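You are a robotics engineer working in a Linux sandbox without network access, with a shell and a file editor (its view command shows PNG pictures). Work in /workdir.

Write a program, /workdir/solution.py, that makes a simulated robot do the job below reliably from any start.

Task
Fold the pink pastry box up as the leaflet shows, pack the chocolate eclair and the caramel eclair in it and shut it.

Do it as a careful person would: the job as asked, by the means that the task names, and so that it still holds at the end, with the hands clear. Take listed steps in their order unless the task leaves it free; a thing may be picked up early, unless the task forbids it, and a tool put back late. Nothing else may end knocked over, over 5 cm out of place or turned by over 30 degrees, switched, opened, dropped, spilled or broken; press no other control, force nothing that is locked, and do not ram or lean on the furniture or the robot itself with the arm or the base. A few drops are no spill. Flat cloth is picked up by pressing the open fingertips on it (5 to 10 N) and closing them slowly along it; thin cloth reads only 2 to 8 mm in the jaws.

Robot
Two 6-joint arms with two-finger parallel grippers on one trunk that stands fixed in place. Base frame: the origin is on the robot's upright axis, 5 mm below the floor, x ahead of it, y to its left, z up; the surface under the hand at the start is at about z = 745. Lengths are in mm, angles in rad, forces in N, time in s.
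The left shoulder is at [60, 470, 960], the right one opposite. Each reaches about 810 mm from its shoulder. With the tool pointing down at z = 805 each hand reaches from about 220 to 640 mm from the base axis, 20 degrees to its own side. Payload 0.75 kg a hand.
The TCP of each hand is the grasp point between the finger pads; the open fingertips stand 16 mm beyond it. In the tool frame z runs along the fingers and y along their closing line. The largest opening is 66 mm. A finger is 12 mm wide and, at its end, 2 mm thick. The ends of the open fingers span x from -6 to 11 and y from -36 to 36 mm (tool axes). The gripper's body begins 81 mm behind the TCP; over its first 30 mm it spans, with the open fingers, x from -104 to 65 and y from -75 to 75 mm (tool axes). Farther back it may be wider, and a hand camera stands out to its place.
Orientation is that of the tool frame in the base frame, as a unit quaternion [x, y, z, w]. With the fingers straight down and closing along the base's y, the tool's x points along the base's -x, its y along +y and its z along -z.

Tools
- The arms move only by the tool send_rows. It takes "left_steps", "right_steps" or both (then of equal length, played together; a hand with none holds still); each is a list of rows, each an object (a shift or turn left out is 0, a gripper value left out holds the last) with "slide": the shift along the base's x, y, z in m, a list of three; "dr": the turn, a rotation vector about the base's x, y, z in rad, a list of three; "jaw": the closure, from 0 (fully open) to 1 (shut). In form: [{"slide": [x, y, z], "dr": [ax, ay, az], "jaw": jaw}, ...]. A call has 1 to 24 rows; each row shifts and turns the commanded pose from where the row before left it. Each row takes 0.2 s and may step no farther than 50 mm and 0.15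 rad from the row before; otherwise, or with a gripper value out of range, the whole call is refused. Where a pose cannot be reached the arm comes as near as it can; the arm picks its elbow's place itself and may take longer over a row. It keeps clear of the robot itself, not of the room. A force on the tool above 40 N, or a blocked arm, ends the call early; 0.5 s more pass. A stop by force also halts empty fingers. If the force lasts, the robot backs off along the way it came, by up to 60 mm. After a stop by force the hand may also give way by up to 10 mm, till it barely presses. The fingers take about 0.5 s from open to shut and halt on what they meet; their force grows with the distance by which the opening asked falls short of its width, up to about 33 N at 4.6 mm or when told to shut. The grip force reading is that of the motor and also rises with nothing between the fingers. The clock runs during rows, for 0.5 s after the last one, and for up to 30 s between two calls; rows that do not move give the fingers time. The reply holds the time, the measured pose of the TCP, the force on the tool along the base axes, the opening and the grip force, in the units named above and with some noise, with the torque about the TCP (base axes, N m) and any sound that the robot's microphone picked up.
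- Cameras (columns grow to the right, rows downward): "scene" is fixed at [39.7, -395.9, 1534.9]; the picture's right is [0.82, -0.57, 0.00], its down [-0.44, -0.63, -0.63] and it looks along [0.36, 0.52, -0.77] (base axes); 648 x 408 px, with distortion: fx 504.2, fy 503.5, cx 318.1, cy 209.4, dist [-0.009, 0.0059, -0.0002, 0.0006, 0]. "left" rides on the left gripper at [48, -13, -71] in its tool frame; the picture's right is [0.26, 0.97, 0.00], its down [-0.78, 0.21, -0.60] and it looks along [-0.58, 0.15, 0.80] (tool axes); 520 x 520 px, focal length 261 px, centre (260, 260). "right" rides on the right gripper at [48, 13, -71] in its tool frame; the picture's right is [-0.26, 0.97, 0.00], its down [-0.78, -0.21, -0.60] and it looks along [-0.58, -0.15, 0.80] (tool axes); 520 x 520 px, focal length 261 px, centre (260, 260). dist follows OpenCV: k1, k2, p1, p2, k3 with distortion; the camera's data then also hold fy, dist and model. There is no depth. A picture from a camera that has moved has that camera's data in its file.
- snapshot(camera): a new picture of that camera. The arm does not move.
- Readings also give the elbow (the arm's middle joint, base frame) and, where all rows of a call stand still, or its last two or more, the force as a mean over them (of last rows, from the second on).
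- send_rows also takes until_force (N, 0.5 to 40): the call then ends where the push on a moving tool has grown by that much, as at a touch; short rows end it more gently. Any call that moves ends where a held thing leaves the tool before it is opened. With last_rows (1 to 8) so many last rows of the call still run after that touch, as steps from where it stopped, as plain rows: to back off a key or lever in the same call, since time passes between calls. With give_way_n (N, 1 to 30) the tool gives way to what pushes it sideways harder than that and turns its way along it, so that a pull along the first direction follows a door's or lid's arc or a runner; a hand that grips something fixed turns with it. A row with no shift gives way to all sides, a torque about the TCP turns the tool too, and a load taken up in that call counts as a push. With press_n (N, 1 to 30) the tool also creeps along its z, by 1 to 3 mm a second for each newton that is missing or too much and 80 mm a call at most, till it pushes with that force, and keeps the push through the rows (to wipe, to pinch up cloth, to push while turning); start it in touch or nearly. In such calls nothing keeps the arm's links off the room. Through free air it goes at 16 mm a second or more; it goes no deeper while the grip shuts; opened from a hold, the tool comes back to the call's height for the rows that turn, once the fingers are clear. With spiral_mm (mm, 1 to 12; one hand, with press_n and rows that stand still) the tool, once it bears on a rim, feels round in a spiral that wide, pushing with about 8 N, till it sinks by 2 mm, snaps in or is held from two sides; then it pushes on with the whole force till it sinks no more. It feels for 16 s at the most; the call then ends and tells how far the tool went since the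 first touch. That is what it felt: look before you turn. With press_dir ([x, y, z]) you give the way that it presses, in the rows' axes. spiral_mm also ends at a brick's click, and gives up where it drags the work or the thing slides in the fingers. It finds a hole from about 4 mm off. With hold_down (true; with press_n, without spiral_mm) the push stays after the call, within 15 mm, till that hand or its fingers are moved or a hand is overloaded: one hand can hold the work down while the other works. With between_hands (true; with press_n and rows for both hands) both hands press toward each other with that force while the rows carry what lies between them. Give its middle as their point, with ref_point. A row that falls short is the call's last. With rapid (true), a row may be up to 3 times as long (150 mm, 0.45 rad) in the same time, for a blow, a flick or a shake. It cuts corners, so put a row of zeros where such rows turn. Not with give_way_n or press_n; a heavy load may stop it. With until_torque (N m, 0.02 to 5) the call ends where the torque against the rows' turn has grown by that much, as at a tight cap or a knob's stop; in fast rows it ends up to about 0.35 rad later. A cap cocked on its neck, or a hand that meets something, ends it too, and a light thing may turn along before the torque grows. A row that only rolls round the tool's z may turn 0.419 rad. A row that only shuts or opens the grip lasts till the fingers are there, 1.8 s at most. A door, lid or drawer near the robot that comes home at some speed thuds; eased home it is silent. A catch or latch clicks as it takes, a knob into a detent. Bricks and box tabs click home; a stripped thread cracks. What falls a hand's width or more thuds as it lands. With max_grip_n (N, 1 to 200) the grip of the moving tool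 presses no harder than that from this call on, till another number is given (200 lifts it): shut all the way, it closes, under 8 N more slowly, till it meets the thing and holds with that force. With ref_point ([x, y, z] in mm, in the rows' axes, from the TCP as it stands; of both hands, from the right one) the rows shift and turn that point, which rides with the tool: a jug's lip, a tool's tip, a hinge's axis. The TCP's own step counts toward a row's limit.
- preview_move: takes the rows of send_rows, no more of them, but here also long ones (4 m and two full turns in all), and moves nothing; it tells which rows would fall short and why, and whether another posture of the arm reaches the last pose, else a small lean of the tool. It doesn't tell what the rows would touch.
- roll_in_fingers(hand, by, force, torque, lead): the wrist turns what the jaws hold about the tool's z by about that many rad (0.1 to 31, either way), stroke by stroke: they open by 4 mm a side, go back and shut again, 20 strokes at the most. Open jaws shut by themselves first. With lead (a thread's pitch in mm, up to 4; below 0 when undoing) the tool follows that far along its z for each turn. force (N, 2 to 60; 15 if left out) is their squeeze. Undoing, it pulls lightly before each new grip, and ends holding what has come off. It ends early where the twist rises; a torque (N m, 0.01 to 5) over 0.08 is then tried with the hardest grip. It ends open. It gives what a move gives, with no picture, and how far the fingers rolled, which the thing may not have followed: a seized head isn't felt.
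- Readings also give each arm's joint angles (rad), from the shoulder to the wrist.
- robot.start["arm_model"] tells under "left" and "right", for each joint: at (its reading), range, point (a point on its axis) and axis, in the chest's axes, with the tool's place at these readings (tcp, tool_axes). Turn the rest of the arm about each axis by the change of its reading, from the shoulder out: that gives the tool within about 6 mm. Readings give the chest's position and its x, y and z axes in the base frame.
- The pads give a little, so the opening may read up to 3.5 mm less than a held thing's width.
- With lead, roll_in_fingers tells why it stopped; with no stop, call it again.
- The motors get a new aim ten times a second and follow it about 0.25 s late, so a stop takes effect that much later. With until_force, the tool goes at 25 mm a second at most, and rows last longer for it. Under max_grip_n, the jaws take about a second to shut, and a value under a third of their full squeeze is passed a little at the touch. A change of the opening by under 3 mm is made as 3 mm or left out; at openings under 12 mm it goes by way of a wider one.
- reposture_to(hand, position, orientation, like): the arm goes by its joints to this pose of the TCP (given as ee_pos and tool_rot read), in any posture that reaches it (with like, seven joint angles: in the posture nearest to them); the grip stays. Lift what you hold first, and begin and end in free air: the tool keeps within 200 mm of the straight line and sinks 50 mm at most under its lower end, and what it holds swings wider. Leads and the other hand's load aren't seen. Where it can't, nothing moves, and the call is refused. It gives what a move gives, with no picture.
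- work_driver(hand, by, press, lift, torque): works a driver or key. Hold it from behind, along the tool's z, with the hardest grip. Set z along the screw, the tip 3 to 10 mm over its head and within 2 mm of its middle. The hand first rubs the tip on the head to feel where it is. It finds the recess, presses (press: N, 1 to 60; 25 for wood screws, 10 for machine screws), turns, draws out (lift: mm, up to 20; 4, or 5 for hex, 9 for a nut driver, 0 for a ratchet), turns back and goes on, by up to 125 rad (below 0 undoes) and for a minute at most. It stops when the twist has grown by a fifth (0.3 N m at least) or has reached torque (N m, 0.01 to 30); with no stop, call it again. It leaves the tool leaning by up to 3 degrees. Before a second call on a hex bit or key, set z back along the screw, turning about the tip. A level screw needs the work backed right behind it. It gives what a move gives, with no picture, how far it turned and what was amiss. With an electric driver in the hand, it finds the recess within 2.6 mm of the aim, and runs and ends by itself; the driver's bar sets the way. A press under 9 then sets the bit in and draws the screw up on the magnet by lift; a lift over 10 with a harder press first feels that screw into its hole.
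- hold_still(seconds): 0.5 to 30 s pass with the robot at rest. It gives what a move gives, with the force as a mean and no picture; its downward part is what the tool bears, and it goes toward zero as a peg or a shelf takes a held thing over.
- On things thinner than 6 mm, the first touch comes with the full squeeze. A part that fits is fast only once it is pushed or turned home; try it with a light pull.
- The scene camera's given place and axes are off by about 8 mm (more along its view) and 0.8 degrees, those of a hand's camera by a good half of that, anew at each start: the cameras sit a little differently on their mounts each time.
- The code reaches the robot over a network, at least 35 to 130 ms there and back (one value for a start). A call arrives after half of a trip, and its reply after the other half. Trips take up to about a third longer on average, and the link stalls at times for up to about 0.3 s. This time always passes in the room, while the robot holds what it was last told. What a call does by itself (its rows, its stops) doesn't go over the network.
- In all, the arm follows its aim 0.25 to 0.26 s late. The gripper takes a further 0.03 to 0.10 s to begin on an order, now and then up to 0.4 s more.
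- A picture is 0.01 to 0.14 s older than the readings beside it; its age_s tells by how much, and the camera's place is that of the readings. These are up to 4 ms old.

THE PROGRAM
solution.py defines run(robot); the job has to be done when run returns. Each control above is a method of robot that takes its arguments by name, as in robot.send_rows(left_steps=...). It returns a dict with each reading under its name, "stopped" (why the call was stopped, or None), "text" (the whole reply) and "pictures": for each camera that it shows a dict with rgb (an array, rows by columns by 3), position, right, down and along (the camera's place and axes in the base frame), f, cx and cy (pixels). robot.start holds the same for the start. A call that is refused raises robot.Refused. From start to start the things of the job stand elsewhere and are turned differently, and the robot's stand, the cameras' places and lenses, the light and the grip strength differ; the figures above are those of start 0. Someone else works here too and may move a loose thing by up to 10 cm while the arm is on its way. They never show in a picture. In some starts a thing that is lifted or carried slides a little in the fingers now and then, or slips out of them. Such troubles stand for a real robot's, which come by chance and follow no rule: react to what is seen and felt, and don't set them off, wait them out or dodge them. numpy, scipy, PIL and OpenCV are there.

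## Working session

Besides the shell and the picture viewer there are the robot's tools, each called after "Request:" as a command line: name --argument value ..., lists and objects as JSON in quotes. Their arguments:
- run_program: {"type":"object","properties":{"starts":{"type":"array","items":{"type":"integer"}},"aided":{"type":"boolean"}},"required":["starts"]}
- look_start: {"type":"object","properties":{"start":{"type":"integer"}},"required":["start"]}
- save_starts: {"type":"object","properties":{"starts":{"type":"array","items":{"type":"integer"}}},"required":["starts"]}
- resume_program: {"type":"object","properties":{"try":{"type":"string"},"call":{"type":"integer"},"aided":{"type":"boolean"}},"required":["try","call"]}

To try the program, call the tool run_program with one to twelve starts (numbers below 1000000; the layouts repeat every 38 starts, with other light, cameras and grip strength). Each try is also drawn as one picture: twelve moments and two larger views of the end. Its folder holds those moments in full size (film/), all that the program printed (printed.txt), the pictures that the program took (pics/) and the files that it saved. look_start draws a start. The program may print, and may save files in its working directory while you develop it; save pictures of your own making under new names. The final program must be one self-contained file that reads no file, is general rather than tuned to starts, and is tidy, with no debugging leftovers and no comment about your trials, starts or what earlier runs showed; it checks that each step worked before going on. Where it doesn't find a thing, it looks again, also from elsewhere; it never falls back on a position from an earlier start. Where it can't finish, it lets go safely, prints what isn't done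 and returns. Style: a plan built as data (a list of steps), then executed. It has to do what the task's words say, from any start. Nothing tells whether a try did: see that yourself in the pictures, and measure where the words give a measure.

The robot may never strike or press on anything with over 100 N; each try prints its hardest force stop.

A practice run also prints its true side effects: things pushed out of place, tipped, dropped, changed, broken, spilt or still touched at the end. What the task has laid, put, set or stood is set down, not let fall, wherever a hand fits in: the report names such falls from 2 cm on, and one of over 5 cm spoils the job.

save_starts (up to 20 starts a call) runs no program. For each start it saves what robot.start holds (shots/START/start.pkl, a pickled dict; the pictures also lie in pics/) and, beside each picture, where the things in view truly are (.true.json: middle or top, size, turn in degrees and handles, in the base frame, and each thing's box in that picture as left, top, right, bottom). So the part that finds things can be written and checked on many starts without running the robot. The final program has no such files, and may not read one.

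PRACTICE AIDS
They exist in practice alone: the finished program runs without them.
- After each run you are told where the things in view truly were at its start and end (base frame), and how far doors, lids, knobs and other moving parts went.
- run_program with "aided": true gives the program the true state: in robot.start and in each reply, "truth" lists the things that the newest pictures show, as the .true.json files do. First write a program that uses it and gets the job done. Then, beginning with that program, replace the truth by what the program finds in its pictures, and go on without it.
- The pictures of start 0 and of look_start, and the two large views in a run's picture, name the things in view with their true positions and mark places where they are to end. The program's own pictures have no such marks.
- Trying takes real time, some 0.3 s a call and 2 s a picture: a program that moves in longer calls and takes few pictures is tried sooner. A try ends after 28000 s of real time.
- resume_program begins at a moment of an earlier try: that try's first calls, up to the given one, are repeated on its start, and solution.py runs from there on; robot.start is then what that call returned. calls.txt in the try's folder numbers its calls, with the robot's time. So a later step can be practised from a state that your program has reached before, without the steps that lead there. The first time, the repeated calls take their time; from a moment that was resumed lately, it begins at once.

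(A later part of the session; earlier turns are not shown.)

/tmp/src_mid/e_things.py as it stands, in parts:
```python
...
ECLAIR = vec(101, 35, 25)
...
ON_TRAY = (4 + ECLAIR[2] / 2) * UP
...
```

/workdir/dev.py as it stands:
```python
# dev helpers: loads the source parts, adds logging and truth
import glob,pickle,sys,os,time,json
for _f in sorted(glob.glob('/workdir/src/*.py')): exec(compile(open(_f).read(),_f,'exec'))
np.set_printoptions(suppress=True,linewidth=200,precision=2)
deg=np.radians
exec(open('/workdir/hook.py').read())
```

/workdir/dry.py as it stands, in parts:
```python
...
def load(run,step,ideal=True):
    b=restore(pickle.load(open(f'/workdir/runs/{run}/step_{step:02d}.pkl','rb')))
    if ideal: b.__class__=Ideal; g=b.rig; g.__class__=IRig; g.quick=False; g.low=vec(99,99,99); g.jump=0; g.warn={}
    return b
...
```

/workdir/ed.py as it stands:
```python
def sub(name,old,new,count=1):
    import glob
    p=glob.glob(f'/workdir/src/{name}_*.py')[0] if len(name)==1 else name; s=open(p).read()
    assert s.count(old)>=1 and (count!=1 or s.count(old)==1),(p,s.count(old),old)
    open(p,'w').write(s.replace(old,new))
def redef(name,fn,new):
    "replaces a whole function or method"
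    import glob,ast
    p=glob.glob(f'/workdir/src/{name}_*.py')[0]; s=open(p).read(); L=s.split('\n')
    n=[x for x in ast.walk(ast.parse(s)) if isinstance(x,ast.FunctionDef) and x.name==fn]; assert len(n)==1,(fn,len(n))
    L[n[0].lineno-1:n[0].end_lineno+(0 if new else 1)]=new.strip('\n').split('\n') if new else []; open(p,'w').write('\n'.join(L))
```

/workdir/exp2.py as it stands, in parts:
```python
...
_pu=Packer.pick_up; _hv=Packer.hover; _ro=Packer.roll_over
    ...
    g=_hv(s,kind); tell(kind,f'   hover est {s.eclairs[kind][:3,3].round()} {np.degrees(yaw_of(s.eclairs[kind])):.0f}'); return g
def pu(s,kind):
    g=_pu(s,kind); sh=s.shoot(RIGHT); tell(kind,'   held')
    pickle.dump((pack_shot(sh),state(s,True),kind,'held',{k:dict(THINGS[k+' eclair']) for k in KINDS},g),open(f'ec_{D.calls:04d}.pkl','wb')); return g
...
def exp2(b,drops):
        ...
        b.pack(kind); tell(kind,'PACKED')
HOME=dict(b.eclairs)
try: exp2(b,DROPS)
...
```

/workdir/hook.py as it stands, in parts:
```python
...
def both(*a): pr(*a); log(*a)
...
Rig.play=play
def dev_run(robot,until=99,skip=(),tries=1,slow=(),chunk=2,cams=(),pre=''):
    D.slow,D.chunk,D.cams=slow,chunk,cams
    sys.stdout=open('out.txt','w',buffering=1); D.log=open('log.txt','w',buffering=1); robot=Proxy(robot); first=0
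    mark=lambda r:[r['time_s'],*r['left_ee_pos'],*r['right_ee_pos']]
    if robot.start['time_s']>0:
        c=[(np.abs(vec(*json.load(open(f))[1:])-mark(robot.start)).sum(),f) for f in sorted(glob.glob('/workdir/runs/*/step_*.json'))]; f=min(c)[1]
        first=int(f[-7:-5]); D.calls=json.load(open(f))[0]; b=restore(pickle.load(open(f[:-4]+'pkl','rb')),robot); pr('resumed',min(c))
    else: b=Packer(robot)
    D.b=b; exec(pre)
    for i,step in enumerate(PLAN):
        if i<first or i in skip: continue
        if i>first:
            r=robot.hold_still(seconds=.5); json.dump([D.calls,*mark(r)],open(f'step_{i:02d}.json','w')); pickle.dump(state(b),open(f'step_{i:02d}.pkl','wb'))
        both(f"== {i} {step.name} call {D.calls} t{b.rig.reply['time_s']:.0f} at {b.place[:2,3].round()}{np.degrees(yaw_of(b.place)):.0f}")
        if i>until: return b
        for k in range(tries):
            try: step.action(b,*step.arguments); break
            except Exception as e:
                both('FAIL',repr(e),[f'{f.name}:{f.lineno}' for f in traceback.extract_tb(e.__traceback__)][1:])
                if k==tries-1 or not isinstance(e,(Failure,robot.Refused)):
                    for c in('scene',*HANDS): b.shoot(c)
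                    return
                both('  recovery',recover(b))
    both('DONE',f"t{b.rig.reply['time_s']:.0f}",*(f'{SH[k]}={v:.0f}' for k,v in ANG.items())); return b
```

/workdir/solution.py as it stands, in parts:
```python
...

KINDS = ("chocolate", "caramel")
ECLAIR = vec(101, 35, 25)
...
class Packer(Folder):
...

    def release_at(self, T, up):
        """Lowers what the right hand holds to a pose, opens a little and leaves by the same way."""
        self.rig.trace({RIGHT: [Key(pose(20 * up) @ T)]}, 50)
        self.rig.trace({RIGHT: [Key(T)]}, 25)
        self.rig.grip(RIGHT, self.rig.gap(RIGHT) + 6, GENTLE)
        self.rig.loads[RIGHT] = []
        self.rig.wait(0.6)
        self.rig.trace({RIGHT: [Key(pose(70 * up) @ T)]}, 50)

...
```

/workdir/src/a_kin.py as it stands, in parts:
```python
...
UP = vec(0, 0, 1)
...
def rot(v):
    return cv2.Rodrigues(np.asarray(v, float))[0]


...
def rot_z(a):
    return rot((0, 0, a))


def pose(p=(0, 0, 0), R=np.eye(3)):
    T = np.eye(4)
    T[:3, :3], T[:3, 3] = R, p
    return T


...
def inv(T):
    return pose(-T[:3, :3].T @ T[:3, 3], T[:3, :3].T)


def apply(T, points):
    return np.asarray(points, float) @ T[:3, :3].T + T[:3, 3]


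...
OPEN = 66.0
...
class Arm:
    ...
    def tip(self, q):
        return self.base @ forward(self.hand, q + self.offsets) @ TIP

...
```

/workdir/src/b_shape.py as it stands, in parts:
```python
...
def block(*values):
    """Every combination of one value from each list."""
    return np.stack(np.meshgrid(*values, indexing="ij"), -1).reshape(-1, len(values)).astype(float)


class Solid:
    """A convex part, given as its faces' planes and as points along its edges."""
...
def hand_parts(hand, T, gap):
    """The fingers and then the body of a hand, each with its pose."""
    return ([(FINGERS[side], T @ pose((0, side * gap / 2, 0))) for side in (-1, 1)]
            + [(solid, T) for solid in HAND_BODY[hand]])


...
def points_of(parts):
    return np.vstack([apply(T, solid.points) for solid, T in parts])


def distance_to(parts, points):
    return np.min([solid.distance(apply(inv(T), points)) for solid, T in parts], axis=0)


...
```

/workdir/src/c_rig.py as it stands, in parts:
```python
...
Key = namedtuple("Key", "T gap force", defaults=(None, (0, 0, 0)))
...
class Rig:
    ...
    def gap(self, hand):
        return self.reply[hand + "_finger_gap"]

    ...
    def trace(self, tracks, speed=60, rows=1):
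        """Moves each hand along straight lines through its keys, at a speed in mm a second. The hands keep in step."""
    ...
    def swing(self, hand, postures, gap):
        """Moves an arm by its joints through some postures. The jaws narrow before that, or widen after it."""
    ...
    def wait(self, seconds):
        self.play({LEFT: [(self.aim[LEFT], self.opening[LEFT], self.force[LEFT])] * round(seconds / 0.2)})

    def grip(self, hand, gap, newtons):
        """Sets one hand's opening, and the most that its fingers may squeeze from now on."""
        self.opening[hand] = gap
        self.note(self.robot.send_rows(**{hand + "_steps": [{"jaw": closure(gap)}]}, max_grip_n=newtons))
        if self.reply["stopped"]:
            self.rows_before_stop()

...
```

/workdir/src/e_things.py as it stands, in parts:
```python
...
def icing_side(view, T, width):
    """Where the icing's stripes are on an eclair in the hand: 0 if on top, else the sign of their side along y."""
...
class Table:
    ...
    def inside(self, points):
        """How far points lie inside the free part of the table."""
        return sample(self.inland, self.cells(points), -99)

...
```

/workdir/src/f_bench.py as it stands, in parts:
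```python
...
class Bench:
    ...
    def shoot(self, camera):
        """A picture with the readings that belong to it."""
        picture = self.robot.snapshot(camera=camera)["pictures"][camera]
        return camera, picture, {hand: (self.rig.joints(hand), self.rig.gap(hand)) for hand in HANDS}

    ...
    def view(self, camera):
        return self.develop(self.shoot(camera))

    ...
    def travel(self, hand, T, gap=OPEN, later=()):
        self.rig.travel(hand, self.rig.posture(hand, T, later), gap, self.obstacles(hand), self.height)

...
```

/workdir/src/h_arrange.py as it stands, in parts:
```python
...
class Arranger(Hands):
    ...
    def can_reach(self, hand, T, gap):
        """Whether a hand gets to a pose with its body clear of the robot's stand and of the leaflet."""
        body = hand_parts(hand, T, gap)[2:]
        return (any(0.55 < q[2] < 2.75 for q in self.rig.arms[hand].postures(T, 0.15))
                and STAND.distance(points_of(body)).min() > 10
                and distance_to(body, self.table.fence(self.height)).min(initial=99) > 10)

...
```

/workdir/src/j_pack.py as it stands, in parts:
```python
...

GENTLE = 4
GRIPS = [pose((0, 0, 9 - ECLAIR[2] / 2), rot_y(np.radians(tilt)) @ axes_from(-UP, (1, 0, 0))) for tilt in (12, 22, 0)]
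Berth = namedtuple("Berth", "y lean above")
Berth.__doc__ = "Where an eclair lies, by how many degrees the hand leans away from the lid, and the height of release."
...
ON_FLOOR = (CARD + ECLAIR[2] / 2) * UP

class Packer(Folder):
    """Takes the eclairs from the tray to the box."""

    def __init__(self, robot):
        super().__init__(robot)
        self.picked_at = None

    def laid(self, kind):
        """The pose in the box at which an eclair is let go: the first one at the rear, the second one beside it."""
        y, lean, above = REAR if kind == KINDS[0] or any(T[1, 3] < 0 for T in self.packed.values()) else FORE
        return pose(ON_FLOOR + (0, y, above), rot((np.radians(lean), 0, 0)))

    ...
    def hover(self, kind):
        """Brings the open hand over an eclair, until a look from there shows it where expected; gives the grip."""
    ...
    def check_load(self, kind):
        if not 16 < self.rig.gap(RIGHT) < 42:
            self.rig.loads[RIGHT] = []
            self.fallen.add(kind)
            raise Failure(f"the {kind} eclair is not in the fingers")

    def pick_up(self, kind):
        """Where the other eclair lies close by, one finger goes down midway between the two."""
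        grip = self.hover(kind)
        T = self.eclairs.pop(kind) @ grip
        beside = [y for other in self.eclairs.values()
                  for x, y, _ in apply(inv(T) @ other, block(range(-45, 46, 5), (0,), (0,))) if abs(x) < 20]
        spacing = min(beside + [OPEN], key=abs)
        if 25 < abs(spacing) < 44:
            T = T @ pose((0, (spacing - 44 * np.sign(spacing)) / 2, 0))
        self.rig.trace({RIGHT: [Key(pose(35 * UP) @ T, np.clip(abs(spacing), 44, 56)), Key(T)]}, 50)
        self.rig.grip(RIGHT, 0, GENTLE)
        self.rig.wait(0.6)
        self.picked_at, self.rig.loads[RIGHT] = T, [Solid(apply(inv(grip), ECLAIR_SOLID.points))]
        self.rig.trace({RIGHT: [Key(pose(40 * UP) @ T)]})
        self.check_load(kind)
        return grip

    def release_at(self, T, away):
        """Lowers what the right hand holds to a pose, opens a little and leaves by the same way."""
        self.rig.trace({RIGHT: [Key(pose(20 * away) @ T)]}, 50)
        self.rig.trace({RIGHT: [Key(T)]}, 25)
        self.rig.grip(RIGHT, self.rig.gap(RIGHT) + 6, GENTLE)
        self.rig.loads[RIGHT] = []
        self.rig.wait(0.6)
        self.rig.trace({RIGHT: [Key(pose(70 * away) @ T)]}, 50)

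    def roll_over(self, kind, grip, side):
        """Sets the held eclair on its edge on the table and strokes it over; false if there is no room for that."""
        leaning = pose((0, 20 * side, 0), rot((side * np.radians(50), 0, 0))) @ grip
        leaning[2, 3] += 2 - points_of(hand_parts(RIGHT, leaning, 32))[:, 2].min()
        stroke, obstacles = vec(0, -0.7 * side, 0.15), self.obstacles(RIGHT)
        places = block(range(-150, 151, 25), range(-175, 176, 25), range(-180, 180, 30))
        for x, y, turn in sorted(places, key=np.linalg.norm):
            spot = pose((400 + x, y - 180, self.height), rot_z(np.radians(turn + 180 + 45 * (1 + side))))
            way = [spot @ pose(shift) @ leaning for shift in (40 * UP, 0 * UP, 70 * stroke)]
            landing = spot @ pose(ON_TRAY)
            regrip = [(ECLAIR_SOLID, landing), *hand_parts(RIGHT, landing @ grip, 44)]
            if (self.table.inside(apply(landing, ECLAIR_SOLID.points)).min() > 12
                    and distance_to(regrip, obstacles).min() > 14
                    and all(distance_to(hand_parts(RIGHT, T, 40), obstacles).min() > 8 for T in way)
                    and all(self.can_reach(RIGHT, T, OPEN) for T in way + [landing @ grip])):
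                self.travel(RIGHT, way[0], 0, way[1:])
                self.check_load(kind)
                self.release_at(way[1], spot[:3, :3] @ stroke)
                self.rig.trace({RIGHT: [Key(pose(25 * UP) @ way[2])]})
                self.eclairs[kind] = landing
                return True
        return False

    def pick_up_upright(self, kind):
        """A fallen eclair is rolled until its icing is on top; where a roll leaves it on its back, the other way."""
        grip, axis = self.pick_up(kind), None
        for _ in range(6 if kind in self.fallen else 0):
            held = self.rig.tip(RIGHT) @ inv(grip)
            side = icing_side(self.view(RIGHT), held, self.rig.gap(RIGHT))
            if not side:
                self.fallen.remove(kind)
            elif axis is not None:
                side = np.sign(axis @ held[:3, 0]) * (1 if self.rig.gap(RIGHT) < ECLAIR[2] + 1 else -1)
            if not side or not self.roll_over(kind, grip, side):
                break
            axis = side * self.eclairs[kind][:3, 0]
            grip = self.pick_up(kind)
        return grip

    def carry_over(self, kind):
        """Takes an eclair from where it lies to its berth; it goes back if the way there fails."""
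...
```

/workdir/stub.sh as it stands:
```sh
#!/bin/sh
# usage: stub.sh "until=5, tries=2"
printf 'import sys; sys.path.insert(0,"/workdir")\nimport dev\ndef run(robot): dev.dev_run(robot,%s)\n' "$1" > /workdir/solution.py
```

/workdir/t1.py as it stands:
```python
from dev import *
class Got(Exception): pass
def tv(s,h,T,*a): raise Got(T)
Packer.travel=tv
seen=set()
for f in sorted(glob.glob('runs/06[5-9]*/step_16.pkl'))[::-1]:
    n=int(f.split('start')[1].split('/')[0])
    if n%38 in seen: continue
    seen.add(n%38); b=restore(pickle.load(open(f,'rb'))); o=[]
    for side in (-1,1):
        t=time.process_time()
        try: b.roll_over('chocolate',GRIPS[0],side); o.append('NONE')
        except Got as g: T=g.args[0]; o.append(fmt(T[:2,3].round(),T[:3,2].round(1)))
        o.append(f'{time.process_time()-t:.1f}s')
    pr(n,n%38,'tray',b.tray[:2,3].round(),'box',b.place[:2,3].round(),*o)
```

```bash
cd /workdir && cat old/src_070/*.py > solution.py; cat runs/077_start139/out.txt | grep -v "look#\|held" | cut -c1-200 | sed 's/\.0//g; s/chocolate/ch/; s/\] gap.*//'
```

```text
resumed (np.float64(0.5000000000000284), '/workdir/runs/071_start139/step_15.json')
hover est [536 -245 761] -113 ch [536, -244, 763] -114 tilt 0 [751, 776
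DROP ch 60 0 60 0 50
lies ch [545, -208, 762] -75 tilt 168 [744, 780
lies caramel [465, -216, 763] -110 tilt 0 [751, 776
hover est [544 -207 761] -75 ch [545, -208, 762] -75 tilt 168 [744, 780
rolled 1 True
hover est [401 -182 761] -98 ch [400, -184, 758] -98 tilt 168 [740, 776
rolled -1 True
hover est [348 -155 761] 176 ch [343, -151, 758] 176 tilt 167 [740, 776
rolled 1 True
hover est [399 -182 761] -92 ch [399, -184, 759] -92 tilt 172 [743, 775
rolled -1 True
hover est [350 -155 761] 180 ch [344, -152, 758] -179 tilt 167 [740, 776
rolled 1 True
hover est [402 -181 761] -97 ch [401, -183, 758] -97 tilt 167 [740, 776
rolled -1 True
#472 pick_up_upright:155 pick_up:95 hover:77 travel:71 travel:263 right hand out of reach, approached as far as the arm can : row 5 (row 5: the arm can't take that pose from this posture; short by 9
hover est [350 -153 761] 177 ch [343, -149, 758] 178 tilt 167 [740, 776
DROP ch 55 10 10 30 70
lies ch [612, -368, 759] -116 tilt 0 [747, 772
lies caramel [463, -215, 763] -110 tilt 0 [751, 776
hover est [610 -370 761] -113 ch [612, -368, 759] -116 tilt 0 [747, 772
DROP ch 50 0 80 30 70
lies ch [576, -207, 769] -22 tilt 99 [747, 791
lies caramel [462, -215, 763] -110 tilt 0 [751, 776
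hover est [590 -215 761] 158 ch [576, -207, 769] -22 tilt 99 [747, 791
rolled 1 True
hover est [368 -191 761] -89 ch [369, -192, 759] 90 tilt 0 [747, 772
DROP ch 40 0 70 40 70
lies ch [523, -222, 763] 107 tilt 0 [751, 776
lies caramel [460, -214, 763] -108 tilt 0 [751, 776
hover est [522 -219 761] -78 ch [523, -222, 763] 107 tilt 0 [751, 776
PACKED ch [425, 82, 762] 97 tilt 0 [750, 775
hover est [461 -211 761] -109 caramel [460, -214, 763] -108 tilt 0 [751, 776
DROP caramel -20 0 0 85 75
lies ch [425, 82, 762] 97 tilt 0 [750, 775
lies caramel [506, -243, 763] 174 tilt 0 [751, 776
hover est [506 -247 761] 174 caramel [506, -243, 763] 174 tilt 0 [751, 776
DROP caramel -20 0 0 85 75
lies ch [425, 82, 762] 97 tilt 0 [750, 775
lies caramel [492, -169, 766] -73 tilt 4 [750, 781
hover est [490 -168 761] -73 caramel [492, -169, 766] -73 tilt 4 [750, 781
DROP caramel -30 0 0 95 90
#618 stand_by:109 travel:71 travel:263 heard : thud
lies ch [425, 82, 762] 97 tilt 0 [750, 775
lies caramel [479, -238, 763] 140 tilt 157 [743, 783
hover est [482 -249 761] 141 caramel [479, -238, 763] 140 tilt 157 [743, 783
rolled -1 True
hover est [346 -152 761] -178 caramel [342, -149, 759] -179 tilt 157 [739, 779
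rolled 1 True
hover est [401 -182 761] -93 caramel [401, -181, 758] -93 tilt 175 [743, 774
rolled -1 True
hover est [352 -150 761] -177 caramel [350, -148, 758] -178 tilt 175 [743, 774
rolled 1 True
hover est [408 -179 761] -100 caramel [407, -179, 759] -100 tilt 169 [742, 775
rolled -1 True
hover est [352 -152 761] -177 caramel [346, -149, 759] -177 tilt 157 [739, 779
rolled 1 True
hover est [402 -182 761] -96 caramel [402, -183, 758] -96 tilt 175 [743, 774
DROP caramel -30 0 0 75 60
lies ch [425, 82, 762] 97 tilt 0 [750, 775
lies caramel [468, -220, 763] -117 tilt 157 [743, 783
hover est [472 -217 761] -116 caramel [468, -220, 763] -117 tilt 157 [743, 783
rolled -1 True
#764 pack:182 carry_over:161 pick_up_upright:155 pick_up:95 hover:77 travel:71 travel:263 right hand out of reach, approached as far as the arm can : row 5 (row 5: the arm can't take that pose from th
hover est [346 -153 761] -178 caramel [342, -150, 759] -179 tilt 157 [739, 779
rolled 1 True
hover est [403 -178 761] -94 caramel [402, -180, 759] -94 tilt 158 [739, 779
rolled -1 True
hover est [353 -154 761] -179 caramel [347, -151, 759] -179 tilt 157 [739, 779
rolled 1 True
hover est [397 -182 761] -91 caramel [398, -181, 758] -91 tilt 175 [743, 774
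rolled -1 True
hover est [351 -148 761] -178 caramel [350, -147, 758] -178 tilt 175 [743, 774
rolled 1 True
hover est [404 -179 761] -92 caramel [404, -178, 758] -93 tilt 175 [743, 774
PACKED caramel [381, 90, 761] -87 tilt 175 [746, 777
== 15 pack the ch eclair call 874 t1445 at [393 89]-91
```

```bash
cd /workdir && cat > exp4.py <<'E'
DROPS=dict(chocolate=[(60,0,60,0,50)],caramel=[])
_ra=Packer.release_at; CNT=[0]
def ra(s,T,away):
    def tl(tag):
        s.shoot(RIGHT); t=THINGS['chocolate eclair']; both('     ',tag,t['centre'],'tilt',t['tilt'],'tip',s.rig.tip(RIGHT)[:3,3].round(),'gap',s.rig.gap(RIGHT),'#',D.calls)
    tl('above')
    s.rig.trace({RIGHT: [Key(pose(20 * away) @ T)]}, 50); tl('near')
    s.rig.trace({RIGHT: [Key(T)]}, 25); tl('at')
    s.rig.grip(RIGHT, s.rig.gap(RIGHT) + 6, GENTLE); s.rig.loads[RIGHT] = []; s.rig.wait(0.6); tl('open')
    for d in (10,20,35,70): s.rig.trace({RIGHT: [Key(pose(d * away) @ T)]}, 50); tl(d)
    CNT[0]+=1
    if CNT[0]==2: raise KeyError
Packer.release_at=ra
try: exec(open('/workdir/exp2.py').read())
except KeyError: pass
E
./stub.sh "until=14,pre=\"exec(open('/workdir/exp4.py').read(),{**globals(),'b':b})\""
```

```text
(no output)
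```

Request:
resume_program --try "071_start139" --call 349 --aided true

```text
start 139: the program ran to its end; ended at 793 s after 108 calls; force stops 0; side effects: none; picture: runs/078_start139/film.png
truly, at the start (base frame, mm): pink pastry box middle [376.0, 84.0, 748.0], turned -96.0 degrees; chocolate eclair middle [536.0, -244.0, 763.0], turned -114.0 degrees; pink pastry box inside top [380.0, 84.0, 750.0], turned -96.0 degrees; caramel eclair middle [465.0, -216.0, 763.0], turned -110.0 degrees; pink pastry box right inner wall middle [357.0, -86.0, 748.0], turned to -0.0 degrees (shut 90.0, open 0.0); pink pastry box right wall top middle [360.0, -57.0, 748.0], turned to -0.0 degrees (shut 90.0, open 0.0); white eclair tray middle [500.0, -230.0, 751.0], turned 158.0 degrees; pink pastry box right outer wall middle [364.0, -26.0, 748.0], turned to -0.0 degrees (shut 90.0, open 0.0); pink pastry box right back ear middle [442.0, -26.0, 748.0], turned to 0.0 degrees (shut 90.0, open 0.0); pink pastry box front wall middle [297.0, 93.0, 748.0], turned to 0.0 degrees (shut 90.0, open 0.0); pink pastry box right front ear middle [288.0, -9.0, 748.0], turned to -0.0 degrees (shut 90.0, open 0.0); pink pastry box right lid wing middle [522.0, -24.0, 748.0], turned to 0.0 degrees (shut 90.0, open 0.0); pink pastry box left front ear middle [309.0, 194.0, 748.0], turned to -0.0 degrees (shut 90.0, open 0.0); pink pastry box left outer wall middle [388.0, 195.0, 748.0], turned to -0.0 degrees (shut 90.0, open 0.0); pink pastry box back wall middle [454.0, 76.0, 748.0], turned to -0.0 degrees (shut 90.0, open 0.0); pink pastry box left wall top middle [391.0, 225.0, 748.0], turned to -0.0 degrees (shut 90.0, open 0.0)
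truly, at the end (base frame, mm): pink pastry box middle [348.0, 4.0, 748.0], turned -89.0 degrees; chocolate eclair middle [379.0, -2.0, 762.0], turned -89.0 degrees; pink pastry box inside top [352.0, 4.0, 750.0], turned -89.0 degrees; caramel eclair middle [338.0, 6.0, 762.0], turned -91.0 degrees; pink pastry box lid middle [418.0, 5.0, 849.0], turned to -21.4 degrees (shut 90.0, open 0.0); pink pastry box front wall middle [296.0, 3.0, 775.0], turned to 89.8 degrees (shut 90.0, open 0.0); pink pastry box right wall top middle [349.0, -76.0, 803.0], turned to 90.3 degrees (shut 90.0, open 0.0); pink pastry box left wall top middle [347.0, 84.0, 803.0], turned to 89.4 degrees (shut 90.0, open 0.0); pink pastry box back wall middle [399.0, 5.0, 776.0], turned to 89.4 degrees (shut 90.0, open 0.0); pink pastry box right inner wall middle [348.0, -72.0, 776.0], turned to 88.9 degrees (shut 90.0, open 0.0); pink pastry box left inner wall middle [347.0, 80.0, 776.0], turned to 89.9 degrees (shut 90.0, open 0.0); pink pastry box right outer wall middle [349.0, -79.0, 776.0], turned to 89.5 degrees (shut 90.0, open 0.0); pink pastry box left outer wall middle [347.0, 88.0, 776.0], turned to 89.5 degrees (shut 90.0, open 0.0); pink pastry box left lid wing middle [416.0, 97.0, 850.0], turned to 2.8 degrees (shut 90.0, open 0.0); pink pastry box right lid wing middle [419.0, -87.0, 850.0], turned to 1.2 degrees (shut 90.0, open 0.0); pink pastry box tuck flap middle [446.0, 5.0, 918.0], turned to -0.1 degrees (shut 90.0, open 0.0)
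truly, parts that move: pink pastry box right inner wall turns from 90 (shut) to 0 (open) degrees: -0 at the start, -0 to 88.9 on the way, 88.9 at the end; pink pastry box right wall top turns from 90 (shut) to 0 (open) degrees: -0 at the start, -0 to 90.3 on the way, 90.3 at the end; pink pastry box right outer wall turns from 90 (shut) to 0 (open) degrees: -0 at the start, -0 to 89.5 on the way, 89.5 at the end; pink pastry box right back ear turns from 90 (shut) to 0 (open) degrees: 0 at the start, 0 to 89.4 on the way, 89.4 at the end; pink pastry box front wall turns from 90 (shut) to 0 (open) degrees: 0 at the start, 0 to 90.1 on the way, 89.8 at the end; pink pastry box right front ear turns from 90 (shut) to 0 (open) degrees: -0 at the start, -0 to 89.4 on the way, 89.4 at the end; pink pastry box right lid wing turns from 90 (shut) to 0 (open) degrees: 0 at the start, 0 to 1.3 on the way, 1.2 at the end; pink pastry box left front ear turns from 90 (shut) to 0 (open) degrees: -0 at the start, -0 to 89.4 on the way, 89.4 at the end
```

```bash
cd /workdir && cat old/src_070/*.py > solution.py; cat runs/078_start139/out.txt | grep -v "look#" | cut -c1-200 | sed 's/\.0//g; s/chocolate/ch/'
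```

```text
resumed (np.float64(0.5000000000000284), '/workdir/runs/071_start139/step_15.json')
hover est [538 -242 761] -113 ch [536, -244, 763] -114 tilt 0 [751, 776] gap 65.7 # 358
held ch [535, -244, 805] -113 tilt 0 [792, 818] gap 30.4 # 363
DROP ch 60 0 60 0 50
lies ch [575, -208, 767] -62 tilt 0 [755, 780] gap 66 # 368
lies caramel [465, -216, 763] -110 tilt 0 [751, 776] gap 66 # 368
hover est [572 -208 761] -64 ch [575, -208, 767] -62 tilt 0 [755, 780] gap 66 # 397
held ch [578, -208, 811] -63 tilt 0 [798, 824] gap 30.4 # 402
above [346, 1, 840] tilt 20 tip [352 6 825] gap 30.4 # 409
near [366, -2, 793] tilt 20 tip [372 2 779] gap 30.4 # 411
at [374, -2, 774] tilt 20 tip [380 3 759] gap 30.4 # 413
open [380, -1, 762] tilt 0 tip [381 3 760] gap 36.3 # 416
10 [380, -1, 762] tilt 0 tip [377 3 768] gap 36.3 # 418
20 [380, -1, 762] tilt 0 tip [373 3 778] gap 36.3 # 420
35 [380, -1, 762] tilt 0 tip [368 3 793] gap 36.3 # 422
70 [380, -1, 762] tilt 0 tip [355 4 828] gap 36.3 # 424
PACKED ch [380, -1, 762] -87 tilt 0 [750, 775] gap 66 # 430
hover est [464 -218 761] -109 caramel [465, -216, 763] -110 tilt 0 [751, 776] gap 66 # 432
held caramel [468, -215, 802] -111 tilt 2 [788, 816] gap 30.7 # 437
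above [380, -1, 762] tilt 0 tip [341 2 829] gap 30.7 # 442
near [380, -1, 762] tilt 0 tip [341 4 779] gap 30.7 # 444
at [380, -1, 762] tilt 0 tip [341 4 760] gap 30.7 # 446
open [379, -2, 762] tilt 0 tip [341 4 760] gap 36.6 # 449
10 [379, -2, 762] tilt 0 tip [341 3 771] gap 36.6 # 451
20 [379, -2, 762] tilt 0 tip [341 4 781] gap 36.6 # 453
35 [379, -2, 762] tilt 0 tip [341 3 796] gap 36.6 # 455
70 [379, -2, 762] tilt 0 tip [343 2 829] gap 36.6 # 457
== 15 pack the ch eclair call 457 t792 at [354 3]-89
```

```bash
cd /workdir && grep held runs/077_start139/out.txt | head -3; cat > exp4.py <<'E'
def take_over(f):
    sh,st,kind,tag,tr,grip=pickle.load(open(f,'rb')); vars(b).update(st[0]); vars(b.rig).update(st[2]); THINGS.update(st[4])
    b.rig.loads[RIGHT]=[Solid(apply(inv(grip), ECLAIR_SOLID.points))]; return kind,grip
kind,grip=take_over(FILE)
def tl(tag):
    b.shoot(RIGHT); t=THINGS[kind+' eclair']; both('     ',tag,t['centre'],'tilt',t['tilt'],'tip',b.rig.tip(RIGHT)[:3,3].round(),'gap',b.rig.gap(RIGHT),'#',D.calls)
def ra(s,T,away):
    tl('above')
    s.rig.trace({RIGHT: [Key(pose(20 * away) @ T)]}, 50); tl('near')
    s.rig.trace({RIGHT: [Key(T)]}, 25); tl('at')
    s.rig.grip(RIGHT, s.rig.gap(RIGHT) + 6, GENTLE); s.rig.loads[RIGHT] = []; s.rig.wait(0.6); tl('open')
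    for d in (10,20,35,70): s.rig.trace({RIGHT: [Key(pose(d * away) @ T)]}, 50); tl(d)
Packer.release_at=ra
for side in (1,-1):
    b.roll_over(kind,grip,side); grip=b.pick_up(kind); tl('held')
E
./stub.sh "until=14,pre=\"exec(open('/workdir/exp4.py').read(),{**globals(),'b':b,'FILE':'/workdir/runs/077_start139/ec_0380.pkl'})\""; ls runs/077_start139/ec_* | head -3
```

```text
held chocolate [535.0, -245.0, 803.0] -113.0 tilt 0 [790.0, 816.0] gap 30.4 # 363
held chocolate [545.0, -208.0, 803.0] -76.0 tilt 162 [777.0, 829.0] gap 31.0 # 378
held chocolate [400.0, -185.0, 799.0] -98.0 tilt 166 [780.0, 817.0] gap 29.8 # 395
runs/077_start139/ec_0363.pkl
runs/077_start139/ec_0378.pkl
runs/077_start139/ec_0395.pkl
```

```bash
cd /workdir && python - <<'E'
from ed import *
sub('/workdir/hook.py',"cams=(),pre=''):","cams=(),pre='',ck=None):")
sub('/workdir/hook.py',"f=min(c)[1]","f=ck or min(c)[1]")
E
./stub.sh "until=14,ck='/workdir/runs/071_start139/step_15.json',pre=\"exec(open('/workdir/exp4.py').read(),{**globals(),'b':b,'FILE':'/workdir/runs/077_start139/ec_0395.pkl'})\""; head -3 runs/077_start139/calls.txt; wc -l runs/077_start139/calls.txt
```

```text
1 0.8 s reposture_to
2 3.3 s send_rows
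3 4.2 s reposture_to
874 runs/077_start139/calls.txt
```

Request:
resume_program --try "077_start139" --call 395 --aided true

```text
start 139: the program ran to its end; ended at 784 s after 54 calls; force stops 0; side effects: chocolate eclair is still touched; picture: runs/079_start139/film.png
truly, at the start (base frame, mm): pink pastry box middle [376.0, 84.0, 748.0], turned -96.0 degrees; chocolate eclair middle [536.0, -244.0, 763.0], turned -114.0 degrees; pink pastry box inside top [380.0, 84.0, 750.0], turned -96.0 degrees; caramel eclair middle [465.0, -216.0, 763.0], turned -110.0 degrees; pink pastry box right inner wall middle [357.0, -86.0, 748.0], turned to -0.0 degrees (shut 90.0, open 0.0); pink pastry box right wall top middle [360.0, -57.0, 748.0], turned to -0.0 degrees (shut 90.0, open 0.0); white eclair tray middle [500.0, -230.0, 751.0], turned 158.0 degrees; pink pastry box right outer wall middle [364.0, -26.0, 748.0], turned to -0.0 degrees (shut 90.0, open 0.0); pink pastry box right back ear middle [442.0, -26.0, 748.0], turned to 0.0 degrees (shut 90.0, open 0.0); pink pastry box front wall middle [297.0, 93.0, 748.0], turned to 0.0 degrees (shut 90.0, open 0.0); pink pastry box right front ear middle [288.0, -9.0, 748.0], turned to -0.0 degrees (shut 90.0, open 0.0); pink pastry box right lid wing middle [522.0, -24.0, 748.0], turned to 0.0 degrees (shut 90.0, open 0.0); pink pastry box left front ear middle [309.0, 194.0, 748.0], turned to -0.0 degrees (shut 90.0, open 0.0); pink pastry box left outer wall middle [388.0, 195.0, 748.0], turned to -0.0 degrees (shut 90.0, open 0.0); pink pastry box back wall middle [454.0, 76.0, 748.0], turned to -0.0 degrees (shut 90.0, open 0.0); pink pastry box left wall top middle [391.0, 225.0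, 748.0], turned to -0.0 degrees (shut 90.0, open 0.0)
truly, at the end (base frame, mm): pink pastry box middle [394.0, 93.0, 748.0], turned -89.0 degrees; chocolate eclair middle [345.0, -151.0, 798.0], turned 180.0 degrees; pink pastry box inside top [398.0, 93.0, 750.0], turned -89.0 degrees; caramel eclair middle [465.0, -216.0, 763.0], turned -110.0 degrees; pink pastry box right front ear middle [366.0, 12.0, 774.0], turned to 89.4 degrees (shut 90.0, open 0.0); pink pastry box right wall top middle [395.0, 13.0, 803.0], turned to 90.3 degrees (shut 90.0, open 0.0); pink pastry box right inner wall middle [395.0, 16.0, 776.0], turned to 88.9 degrees (shut 90.0, open 0.0); white eclair tray middle [500.0, -230.0, 751.0], turned 158.0 degrees; pink pastry box right back ear middle [424.0, 13.0, 774.0], turned to 89.4 degrees (shut 90.0, open 0.0); pink pastry box right lid wing middle [465.0, 2.0, 850.0], turned to 1.3 degrees (shut 90.0, open 0.0); pink pastry box left lid wing middle [462.0, 185.0, 851.0], turned to 2.8 degrees (shut 90.0, open 0.0); pink pastry box front wall middle [342.0, 92.0, 775.0], turned to 90.1 degrees (shut 90.0, open 0.0); pink pastry box left wall top middle [393.0, 173.0, 803.0], turned to 89.4 degrees (shut 90.0, open 0.0); pink pastry box back wall middle [446.0, 93.0, 776.0], turned to 89.3 degrees (shut 90.0, open 0.0); pink pastry box left outer wall middle [393.0, 176.0, 776.0], turned to 89.5 degrees (shut 90.0, open 0.0); pink pastry box left inner wall middle [393.0, 169.0, 776.0], turned to 89.9 degrees (shut 90.0, open 0.0)
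truly, parts that move: pink pastry box right inner wall turns from 90 (shut) to 0 (open) degrees: -0 at the start, -0 to 88.9 on the way, 88.9 at the end; pink pastry box right wall top turns from 90 (shut) to 0 (open) degrees: -0 at the start, -0 to 90.3 on the way, 90.3 at the end; pink pastry box right outer wall turns from 90 (shut) to 0 (open) degrees: -0 at the start, -0 to 89.5 on the way, 89.5 at the end; pink pastry box right back ear turns from 90 (shut) to 0 (open) degrees: 0 at the start, 0 to 89.4 on the way, 89.4 at the end; pink pastry box front wall turns from 90 (shut) to 0 (open) degrees: 0 at the start, 0 to 90.1 on the way, 90.1 at the end; pink pastry box right front ear turns from 90 (shut) to 0 (open) degrees: -0 at the start, -0 to 89.4 on the way, 89.4 at the end; pink pastry box right lid wing turns from 90 (shut) to 0 (open) degrees: 0 at the start, 0 to 1.3 on the way, 1.3 at the end; pink pastry box left front ear turns from 90 (shut) to 0 (open) degrees: -0 at the start, -0 to 89.4 on the way, 89.4 at the end
```

```bash
cd /workdir && cat old/src_070/*.py > solution.py; cat runs/079_start139/out.txt | grep -v "look#" | cut -c1-200 | sed 's/\.0//g; s/chocolate/ch/'
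```

```text
resumed (np.float64(266.80000000000007), '/workdir/runs/063_start82/step_17.json')
above [398, -184, 802] tilt 142 tip [398 -178 801] gap 29.4 # 351
near [384, -184, 765] tilt 142 tip [384 -180 764] gap 29.4 # 353
at [395, -186, 761] tilt 142 tip [396 -182 759] gap 29.4 # 355
open [400, -185, 759] tilt 161 tip [398 -182 761] gap 35.3 # 358
10 [397, -185, 759] tilt 159 tip [392 -179 762] gap 35.6 # 360
20 [397, -185, 759] tilt 159 tip [385 -180 764] gap 35.6 # 362
35 [397, -185, 759] tilt 159 tip [375 -179 767] gap 35.6 # 364
70 [397, -185, 759] tilt 159 tip [350 -179 772] gap 35.6 # 366
held [398, -186, 799] tilt 160 tip [396 -182 796] gap 30.1 # 376
above [345, -156, 801] tilt 150 tip [350 -155 801] gap 30.1 # 378
near [345, -170, 765] tilt 150 tip [351 -169 765] gap 30.1 # 380
at [344, -158, 760] tilt 150 tip [349 -158 759] gap 30.1 # 382
open [343, -153, 758] tilt 168 tip [348 -156 761] gap 34.7 # 385
10 [343, -153, 758] tilt 167 tip [352 -162 763] gap 36 # 387
20 [343, -153, 758] tilt 167 tip [353 -168 764] gap 36 # 389
35 [343, -153, 758] tilt 167 tip [351 -179 768] gap 36 # 391
70 [343, -153, 758] tilt 167 tip [351 -203 773] gap 36 # 393
held [345, -151, 798] tilt 167 tip [348 -154 794] gap 29.4 # 403
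== 15 pack the ch eclair call 403 t783 at [397 90]-90
```

```bash
cd /workdir && cat > t4.py <<'E'
from ed import *
redef('j','roll_over','''
    def roll_over(self, kind, grip, side):
        """Sets the held eclair on its edge on a free part of the table, so that it rolls on; false if there is none."""
        leaning = pose((0, 5 * side, 0)) @ leant(52 * side) @ grip
        leaning[2, 3] += 1 - points_of(hand_parts(RIGHT, leaning, 32))[:, 2].min()
        obstacles = self.obstacles(RIGHT)
        places = block(range(-150, 151, 25), range(-175, 176, 25), range(-180, 180, 30))
        for x, y, turn in sorted(places, key=np.linalg.norm):
            spot = pose((400 + x, y - 180, self.height), rot_z(np.radians(turn + 180 + 45 * (1 + side))))
            T, landing = spot @ leaning, spot @ pose(ON_TRAY)
            way = [pose(40 * UP) @ T, T, T @ pose(-70 * UP), landing @ grip, landing @ leant(-30 * side) @ grip]
            if (self.table.inside(apply(landing, ECLAIR_SOLID.points)).min() > 12
                    and distance_to([(ECLAIR_SOLID, landing)], obstacles).min() > 14
                    and all(distance_to(hand_parts(RIGHT, P, 44), obstacles).min() > 8 for P in way)
                    and all(self.can_reach(RIGHT, P, OPEN) for P in way)):
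                self.travel(RIGHT, way[0], 0, way[1:3])
                self.check_load(kind)
                self.release_at(T, -T[:3, 2])
                self.eclairs[kind] = landing
                return True
        return False
''')
redef('j','pick_up_upright','''
    def pick_up_upright(self, kind):
        """Rolls a fallen eclair one way round until its icing is on top; off its back with a wider swing."""
        grip, axis = self.pick_up(kind), None
        for _ in range(6 if kind in self.fallen else 0):
            held, width = self.rig.tip(RIGHT) @ inv(grip), self.rig.gap(RIGHT)
            side = icing_side(self.view(RIGHT), held, width)
            if not side:
                self.fallen.remove(kind)
            elif axis is not None:
                side = np.sign(axis @ held[:3, 0])
            if not side or not self.roll_over(kind, grip, side):
                break
            axis = side * self.eclairs[kind][:3, 0]
            grip = self.pick_up(kind, -30 * axis * (width > ECLAIR[2]))
        return grip
''')
sub('j','''    def pick_up(self, kind):
        """Where the other eclair lies close by, one finger goes down midway between the two."""
        grip = self.hover(kind)
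        T = self.eclairs.pop(kind) @ grip
''','''    def pick_up(self, kind, lean=(0, 0, 0)):
        """The hand leans by a turn in degrees. Where the other eclair lies close by, a finger goes midway between."""
        grip = self.hover(kind)
        T = self.eclairs[kind] @ leant(lean @ self.eclairs[kind][:3, 0]) @ grip
        if any(lean):
            self.travel(RIGHT, pose(45 * UP) @ T, 56, [T])
        del self.eclairs[kind]
''')
sub('j','''class Packer(Folder):''','''def leant(degrees):
    return pose(R=rot((np.radians(degrees), 0, 0)))


class Packer(Folder):''')
sub('j','''pose(ON_FLOOR + (0, y, above), rot((np.radians(lean), 0, 0)))''','''pose(ON_FLOOR + (0, y, above)) @ leant(lean)''')
sub('j','def release_at(self, T, away):','def release_at(self, T, up):')
sub('j','pose(20 * away) @ T','pose(20 * up) @ T')
sub('j','pose(70 * away) @ T','pose(70 * up) @ T')
E
python t4.py; python t1.py | grep NONE; cat > exp4.py <<'E'
def take_over(f):
    sh,st,kind,tag,tr,grip=pickle.load(open(f,'rb')); vars(b).update(st[0]); vars(b.rig).update(st[2]); THINGS.update(st[4])
    b.rig.loads[RIGHT]=[Solid(apply(inv(grip), ECLAIR_SOLID.points))]; return kind,grip
H=dict(b.eclairs); kind,grip=take_over(FILE)
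b.release_at(b.picked_at,UP)
DROPS=dict(chocolate=[(60,0,60,0,50),(60,0,65,0,50)],caramel=[(-30,0,0,95,90),(-30,0,0,75,60),(-30,0,0,85,70),(-30,0,0,70,55)])
exec(open('/workdir/exp2.py').read().replace('HOME=dict(b.eclairs)','HOME=H').replace('def pu(s,kind)','def pu(s,kind,*a)').replace('_pu(s,kind)','_pu(s,kind,*a)'))
E
./stub.sh "until=14,ck='/workdir/runs/071_start139/step_15.json',pre=\"exec(open('/workdir/exp4.py').read(),{**globals(),'b':b,'FILE':'/workdir/runs/077_start139/ec_0395.pkl'})\""
```

```text
153 1 tray [510 -191] box [351 -0] NONE 0.7s NONE 0.7s
```

Request:
resume_program --try "077_start139" --call 395 --aided true

```text
start 139: the program ran to its end; ended at 1361 s after 424 calls; force stops 0; side effects: none; picture: runs/080_start139/film.png
truly, at the start (base frame, mm): pink pastry box middle [376.0, 84.0, 748.0], turned -96.0 degrees; chocolate eclair middle [536.0, -244.0, 763.0], turned -114.0 degrees; pink pastry box inside top [380.0, 84.0, 750.0], turned -96.0 degrees; caramel eclair middle [465.0, -216.0, 763.0], turned -110.0 degrees; pink pastry box right inner wall middle [357.0, -86.0, 748.0], turned to -0.0 degrees (shut 90.0, open 0.0); pink pastry box right wall top middle [360.0, -57.0, 748.0], turned to -0.0 degrees (shut 90.0, open 0.0); white eclair tray middle [500.0, -230.0, 751.0], turned 158.0 degrees; pink pastry box right outer wall middle [364.0, -26.0, 748.0], turned to -0.0 degrees (shut 90.0, open 0.0); pink pastry box right back ear middle [442.0, -26.0, 748.0], turned to 0.0 degrees (shut 90.0, open 0.0); pink pastry box front wall middle [297.0, 93.0, 748.0], turned to 0.0 degrees (shut 90.0, open 0.0); pink pastry box right front ear middle [288.0, -9.0, 748.0], turned to -0.0 degrees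 (shut 90.0, open 0.0); pink pastry box right lid wing middle [522.0, -24.0, 748.0], turned to 0.0 degrees (shut 90.0, open 0.0); pink pastry box left front ear middle [309.0, 194.0, 748.0], turned to -0.0 degrees (shut 90.0, open 0.0); pink pastry box left outer wall middle [388.0, 195.0, 748.0], turned to -0.0 degrees (shut 90.0, open 0.0); pink pastry box back wall middle [454.0, 76.0, 748.0], turned to -0.0 degrees (shut 90.0, open 0.0); pink pastry box left wall top middle [391.0, 225.0, 748.0], turned to -0.0 degrees (shut 90.0, open 0.0)
truly, at the end (base frame, mm): pink pastry box middle [389.0, 92.0, 748.0], turned -90.0 degrees; chocolate eclair middle [421.0, 89.0, 762.0], turned -90.0 degrees; pink pastry box inside top [393.0, 92.0, 750.0], turned -90.0 degrees; caramel eclair middle [381.0, 90.0, 762.0], turned 90.0 degrees; pink pastry box lid middle [463.0, 91.0, 848.0], turned to -24.5 degrees (shut 90.0, open 0.0); pink pastry box front wall middle [337.0, 92.0, 775.0], turned to 89.5 degrees (shut 90.0, open 0.0); pink pastry box right wall top middle [388.0, 11.0, 803.0], turned to 90.3 degrees (shut 90.0, open 0.0); pink pastry box left wall top middle [389.0, 172.0, 803.0], turned to 89.3 degrees (shut 90.0, open 0.0); pink pastry box back wall middle [441.0, 91.0, 776.0], turned to 89.2 degrees (shut 90.0, open 0.0); pink pastry box right inner wall middle [388.0, 15.0, 776.0], turned to 89.0 degrees (shut 90.0, open 0.0); pink pastry box left inner wall middle [389.0, 168.0, 776.0], turned to 89.9 degrees (shut 90.0, open 0.0); pink pastry box right outer wall middle [388.0, 8.0, 776.0], turned to 89.5 degrees (shut 90.0, open 0.0); pink pastry box left outer wall middle [389.0, 175.0, 776.0], turned to 89.5 degrees (shut 90.0, open 0.0); pink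 pastry box left front ear middle [360.0, 172.0, 774.0], turned to 89.4 degrees (shut 90.0, open 0.0); pink pastry box right lid wing middle [462.0, -1.0, 849.0], turned to 1.2 degrees (shut 90.0, open 0.0); pink pastry box left back ear middle [419.0, 172.0, 775.0], turned to 89.4 degrees (shut 90.0, open 0.0)
truly, parts that move: pink pastry box right inner wall turns from 90 (shut) to 0 (open) degrees: -0 at the start, -0 to 89 on the way, 89 at the end; pink pastry box right wall top turns from 90 (shut) to 0 (open) degrees: -0 at the start, -0 to 90.3 on the way, 90.3 at the end; pink pastry box right outer wall turns from 90 (shut) to 0 (open) degrees: -0 at the start, -0 to 89.5 on the way, 89.5 at the end; pink pastry box right back ear turns from 90 (shut) to 0 (open) degrees: 0 at the start, 0 to 0 on the way, 0 at the end; pink pastry box front wall turns from 90 (shut) to 0 (open) degrees: 0 at the start, 0 to 90.1 on the way, 89.5 at the end; pink pastry box right front ear turns from 90 (shut) to 0 (open) degrees: -0 at the start, -0 to -0 on the way, -0 at the end; pink pastry box right lid wing turns from 90 (shut) to 0 (open) degrees: 0 at the start, 0 to 1.3 on the way, 1.2 at the end; pink pastry box left front ear turns from 90 (shut) to 0 (open) degrees: -0 at the start, -0 to 89.4 on the way, 89.4 at the end
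```

```bash
cd /workdir && cat old/src_070/*.py > solution.py; cat runs/080_start139/out.txt | grep -v "look#" | cut -c1-200 | sed 's/\.0//g; s/chocolate/ch/; s/ \[[0-9]*, [0-9]*\] gap/ gap/; s/#.[0-9]*$//'
```

```text
resumed (np.float64(266.6), '/workdir/runs/063_start82/step_17.json')
hover est [401 -183 761] -97 ch [400, -185, 758] -98 tilt 166 gap 65.7 
held ch [399, -186, 797] -98 tilt 166 gap 29.4 
rolled 1 True
hover est [394 -132 761] -89 ch [392, -132, 758] -90 tilt 166 gap 65.4 
held ch [391, -133, 797] -89 tilt 164 gap 30.1 
rolled 1 True
hover est [402 -128 761] -91 ch [401, -131, 758] -91 tilt 168 gap 66 
held ch [403, -132, 798] -92 tilt 165 gap 30.7 
rolled 1 True
hover est [405 -135 761] -92 ch [404, -136, 758] -92 tilt 168 gap 66 
held ch [406, -135, 797] -92 tilt 164 gap 31 
rolled 1 True
hover est [397 -133 761] -89 ch [396, -135, 758] -89 tilt 166 gap 66 
held ch [396, -135, 799] -89 tilt 166 gap 31 
rolled 1 True
hover est [404 -135 761] -92 ch [403, -136, 758] -91 tilt 168 gap 66 
held ch [402, -137, 797] -92 tilt 164 gap 29.4 
rolled 1 True
hover est [380 -129 761] -86 ch [383, -137, 762] -87 tilt 113 gap 66 
held ch [380, -139, 801] -86 tilt 121 gap 22.3 
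DROP ch 60 0 60 0 50
lies ch [533, -240, 762] -86 tilt 165 gap 65.7 
lies caramel [464, -215, 763] -109 tilt 0 gap 65.7 
hover est [533 -238 761] -87 ch [533, -240, 762] -86 tilt 165 gap 65.7 
held ch [533, -240, 800] -87 tilt 166 gap 29.8 
rolled -1 True
hover est [342 -164 761] 180 ch [338, -161, 758] 179 tilt 167 gap 65.7 
held ch [337, -160, 800] 179 tilt 138 gap 23.2 
rolled -1 True
hover est [342 -194 761] 180 ch [343, -192, 759] 180 tilt 0 gap 66 
held ch [343, -191, 799] -180 tilt 1 gap 27.9 
DROP ch 60 0 65 0 50
lies ch [536, -191, 765] -85 tilt 149 gap 66 
lies caramel [462, -215, 763] -110 tilt 0 gap 66 
hover est [534 -184 761] -86 ch [536, -191, 765] -85 tilt 149 gap 66 
held ch [538, -191, 806] -86 tilt 153 gap 29.1 
rolled -1 True
hover est [337 -170 761] 179 ch [334, -169, 759] 180 tilt 159 gap 66 
held ch [332, -168, 800] 179 tilt 158 gap 29.8 
rolled -1 True
hover est [347 -163 761] -177 ch [342, -160, 758] -178 tilt 165 gap 66 
held ch [340, -160, 798] -179 tilt 138 gap 23.6 
rolled -1 True
hover est [346 -196 761] -178 ch [342, -195, 759] 178 tilt 0 gap 65.7 
held ch [342, -193, 800] -180 tilt 1 gap 28.5 
PACKED ch [422, 90, 762] -90 tilt 0 gap 65.7 
hover est [462 -215 761] -110 caramel [462, -215, 763] -110 tilt 0 gap 65.7 
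held caramel [460, -214, 802] -111 tilt 0 gap 29.8 
DROP caramel -30 0 0 95 90
#618 stand_by:109 travel:71 travel:263 right hand out of reach, approached as far as the arm can : row 14 (row 14: the arm can't take that pose from this posture; short by 3 mm and 017 rad)
lies ch [422, 90, 762] -90 tilt 0 gap 65.7 
lies caramel [416, -184, 766] -9 tilt 8 gap 65.7 
hover est [421 -188 761] 171 caramel [416, -184, 766] -9 tilt 8 gap 65.7 
held caramel [416, -184, 806] -11 tilt 8 gap 30.1 
DROP caramel -30 0 0 75 60
lies ch [422, 90, 762] -90 tilt 0 gap 66 
lies caramel [445, -214, 762] 72 tilt 175 gap 66 
hover est [447 -210 761] -108 caramel [445, -214, 762] 72 tilt 175 gap 66 
held caramel [443, -215, 799] 75 tilt 175 gap 30.7 
rolled -1 True
hover est [347 -163 761] -179 caramel [341, -161, 758] 3 tilt 175 gap 65.4 
held caramel [339, -162, 797] 2 tilt 176 gap 31.3 
rolled -1 True
hover est [348 -152 761] -178 caramel [342, -150, 758] 2 tilt 175 gap 66 
held caramel [340, -149, 797] 3 tilt 177 gap 31.9 
rolled -1 True
hover est [349 -170 761] -179 caramel [342, -165, 762] 0 tilt 120 gap 65.7 
held caramel [341, -167, 804] 0 tilt 120 gap 22.3 
rolled -1 True
hover est [336 -194 761] 175 caramel [338, -192, 759] -5 tilt 0 gap 66 
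held caramel [339, -192, 799] -6 tilt 1 gap 30.4 
DROP caramel -30 0 0 85 70
lies ch [422, 90, 762] -90 tilt 0 gap 66 
lies caramel [479, -238, 763] 63 tilt 0 gap 66 
hover est [480 -237 761] -117 caramel [479, -238, 763] 63 tilt 0 gap 66 
held caramel [481, -235, 805] 62 tilt 1 gap 30.7 
DROP caramel -30 0 0 70 55
lies ch [422, 90, 762] -90 tilt 0 gap 65.7 
lies caramel [455, -231, 763] 87 tilt 0 gap 65.7 
hover est [454 -232 761] -94 caramel [455, -231, 763] 87 tilt 0 gap 65.7 
held caramel [455, -231, 804] 86 tilt 1 gap 30.1 
PACKED caramel [381, 90, 762] 90 tilt 0 gap 66 
== 15 pack the ch eclair call 773 t1360 at [393 89]-91
```

```bash
cd /workdir && cat > t4.py <<'E'
from ed import *
redef('j','pick_up','''
    def pick_up(self, kind, lean=(0, 0, 0)):
        """The hand leans by a turn in degrees. Where the other eclair lies close by, a finger goes midway between."""
        grip = self.hover(kind)
        place = self.eclairs[kind] @ leant(lean @ self.eclairs[kind][:3, 0])
        if any(lean):
            self.travel(RIGHT, place @ pose(50 * UP) @ grip, OPEN, [place @ grip])
        del self.eclairs[kind]
        beside = [y for other in self.eclairs.values()
                  for x, y, _ in apply(inv(place) @ other, block(range(-45, 46, 5), (0,), (0,))) if abs(x) < 20]
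        spacing = min(beside + [44 if any(lean) else 56], key=abs)
        if 25 < abs(spacing) < 44:
            place = place @ pose((0, (spacing - 44 * np.sign(spacing)) / 2, 0))
        T = place @ grip
        self.rig.trace({RIGHT: [Key(place @ pose(35 * UP) @ grip, max(abs(spacing), 44)), Key(T)]}, 50)
        self.rig.grip(RIGHT, 0, GENTLE)
        self.rig.wait(0.6)
        self.picked_at, self.rig.loads[RIGHT] = T, [Solid(apply(inv(grip), ECLAIR_SOLID.points))]
        self.rig.trace({RIGHT: [Key(pose(40 * UP) @ T)]})
        self.check_load(kind)
        return grip
''')
sub('j','leant(-30 * side)','leant(-WIND_UP * side)')
sub('j','-30 * axis','-WIND_UP * axis')
sub('j','leant(52 * side)','leant(TIP_OVER * side)')
sub('j','''GENTLE = 4
''','''GENTLE = 4
WIND_UP, TIP_OVER = 42, 52
''')
E
python t4.py; python t1.py | grep NONE
./stub.sh "until=14,ck='/workdir/runs/071_start139/step_15.json',pre=\"exec(open('/workdir/exp4.py').read(),{**globals(),'b':b,'FILE':'/workdir/runs/077_start139/ec_0395.pkl'})\""
```

```text
153 1 tray [510 -191] box [351 -0] NONE 0.7s NONE 0.8s
145 31 tray [453 -205] box [353 -0] NONE 0.9s [500 -322] [-0.2 0.8 -0.6] 0.4s
```

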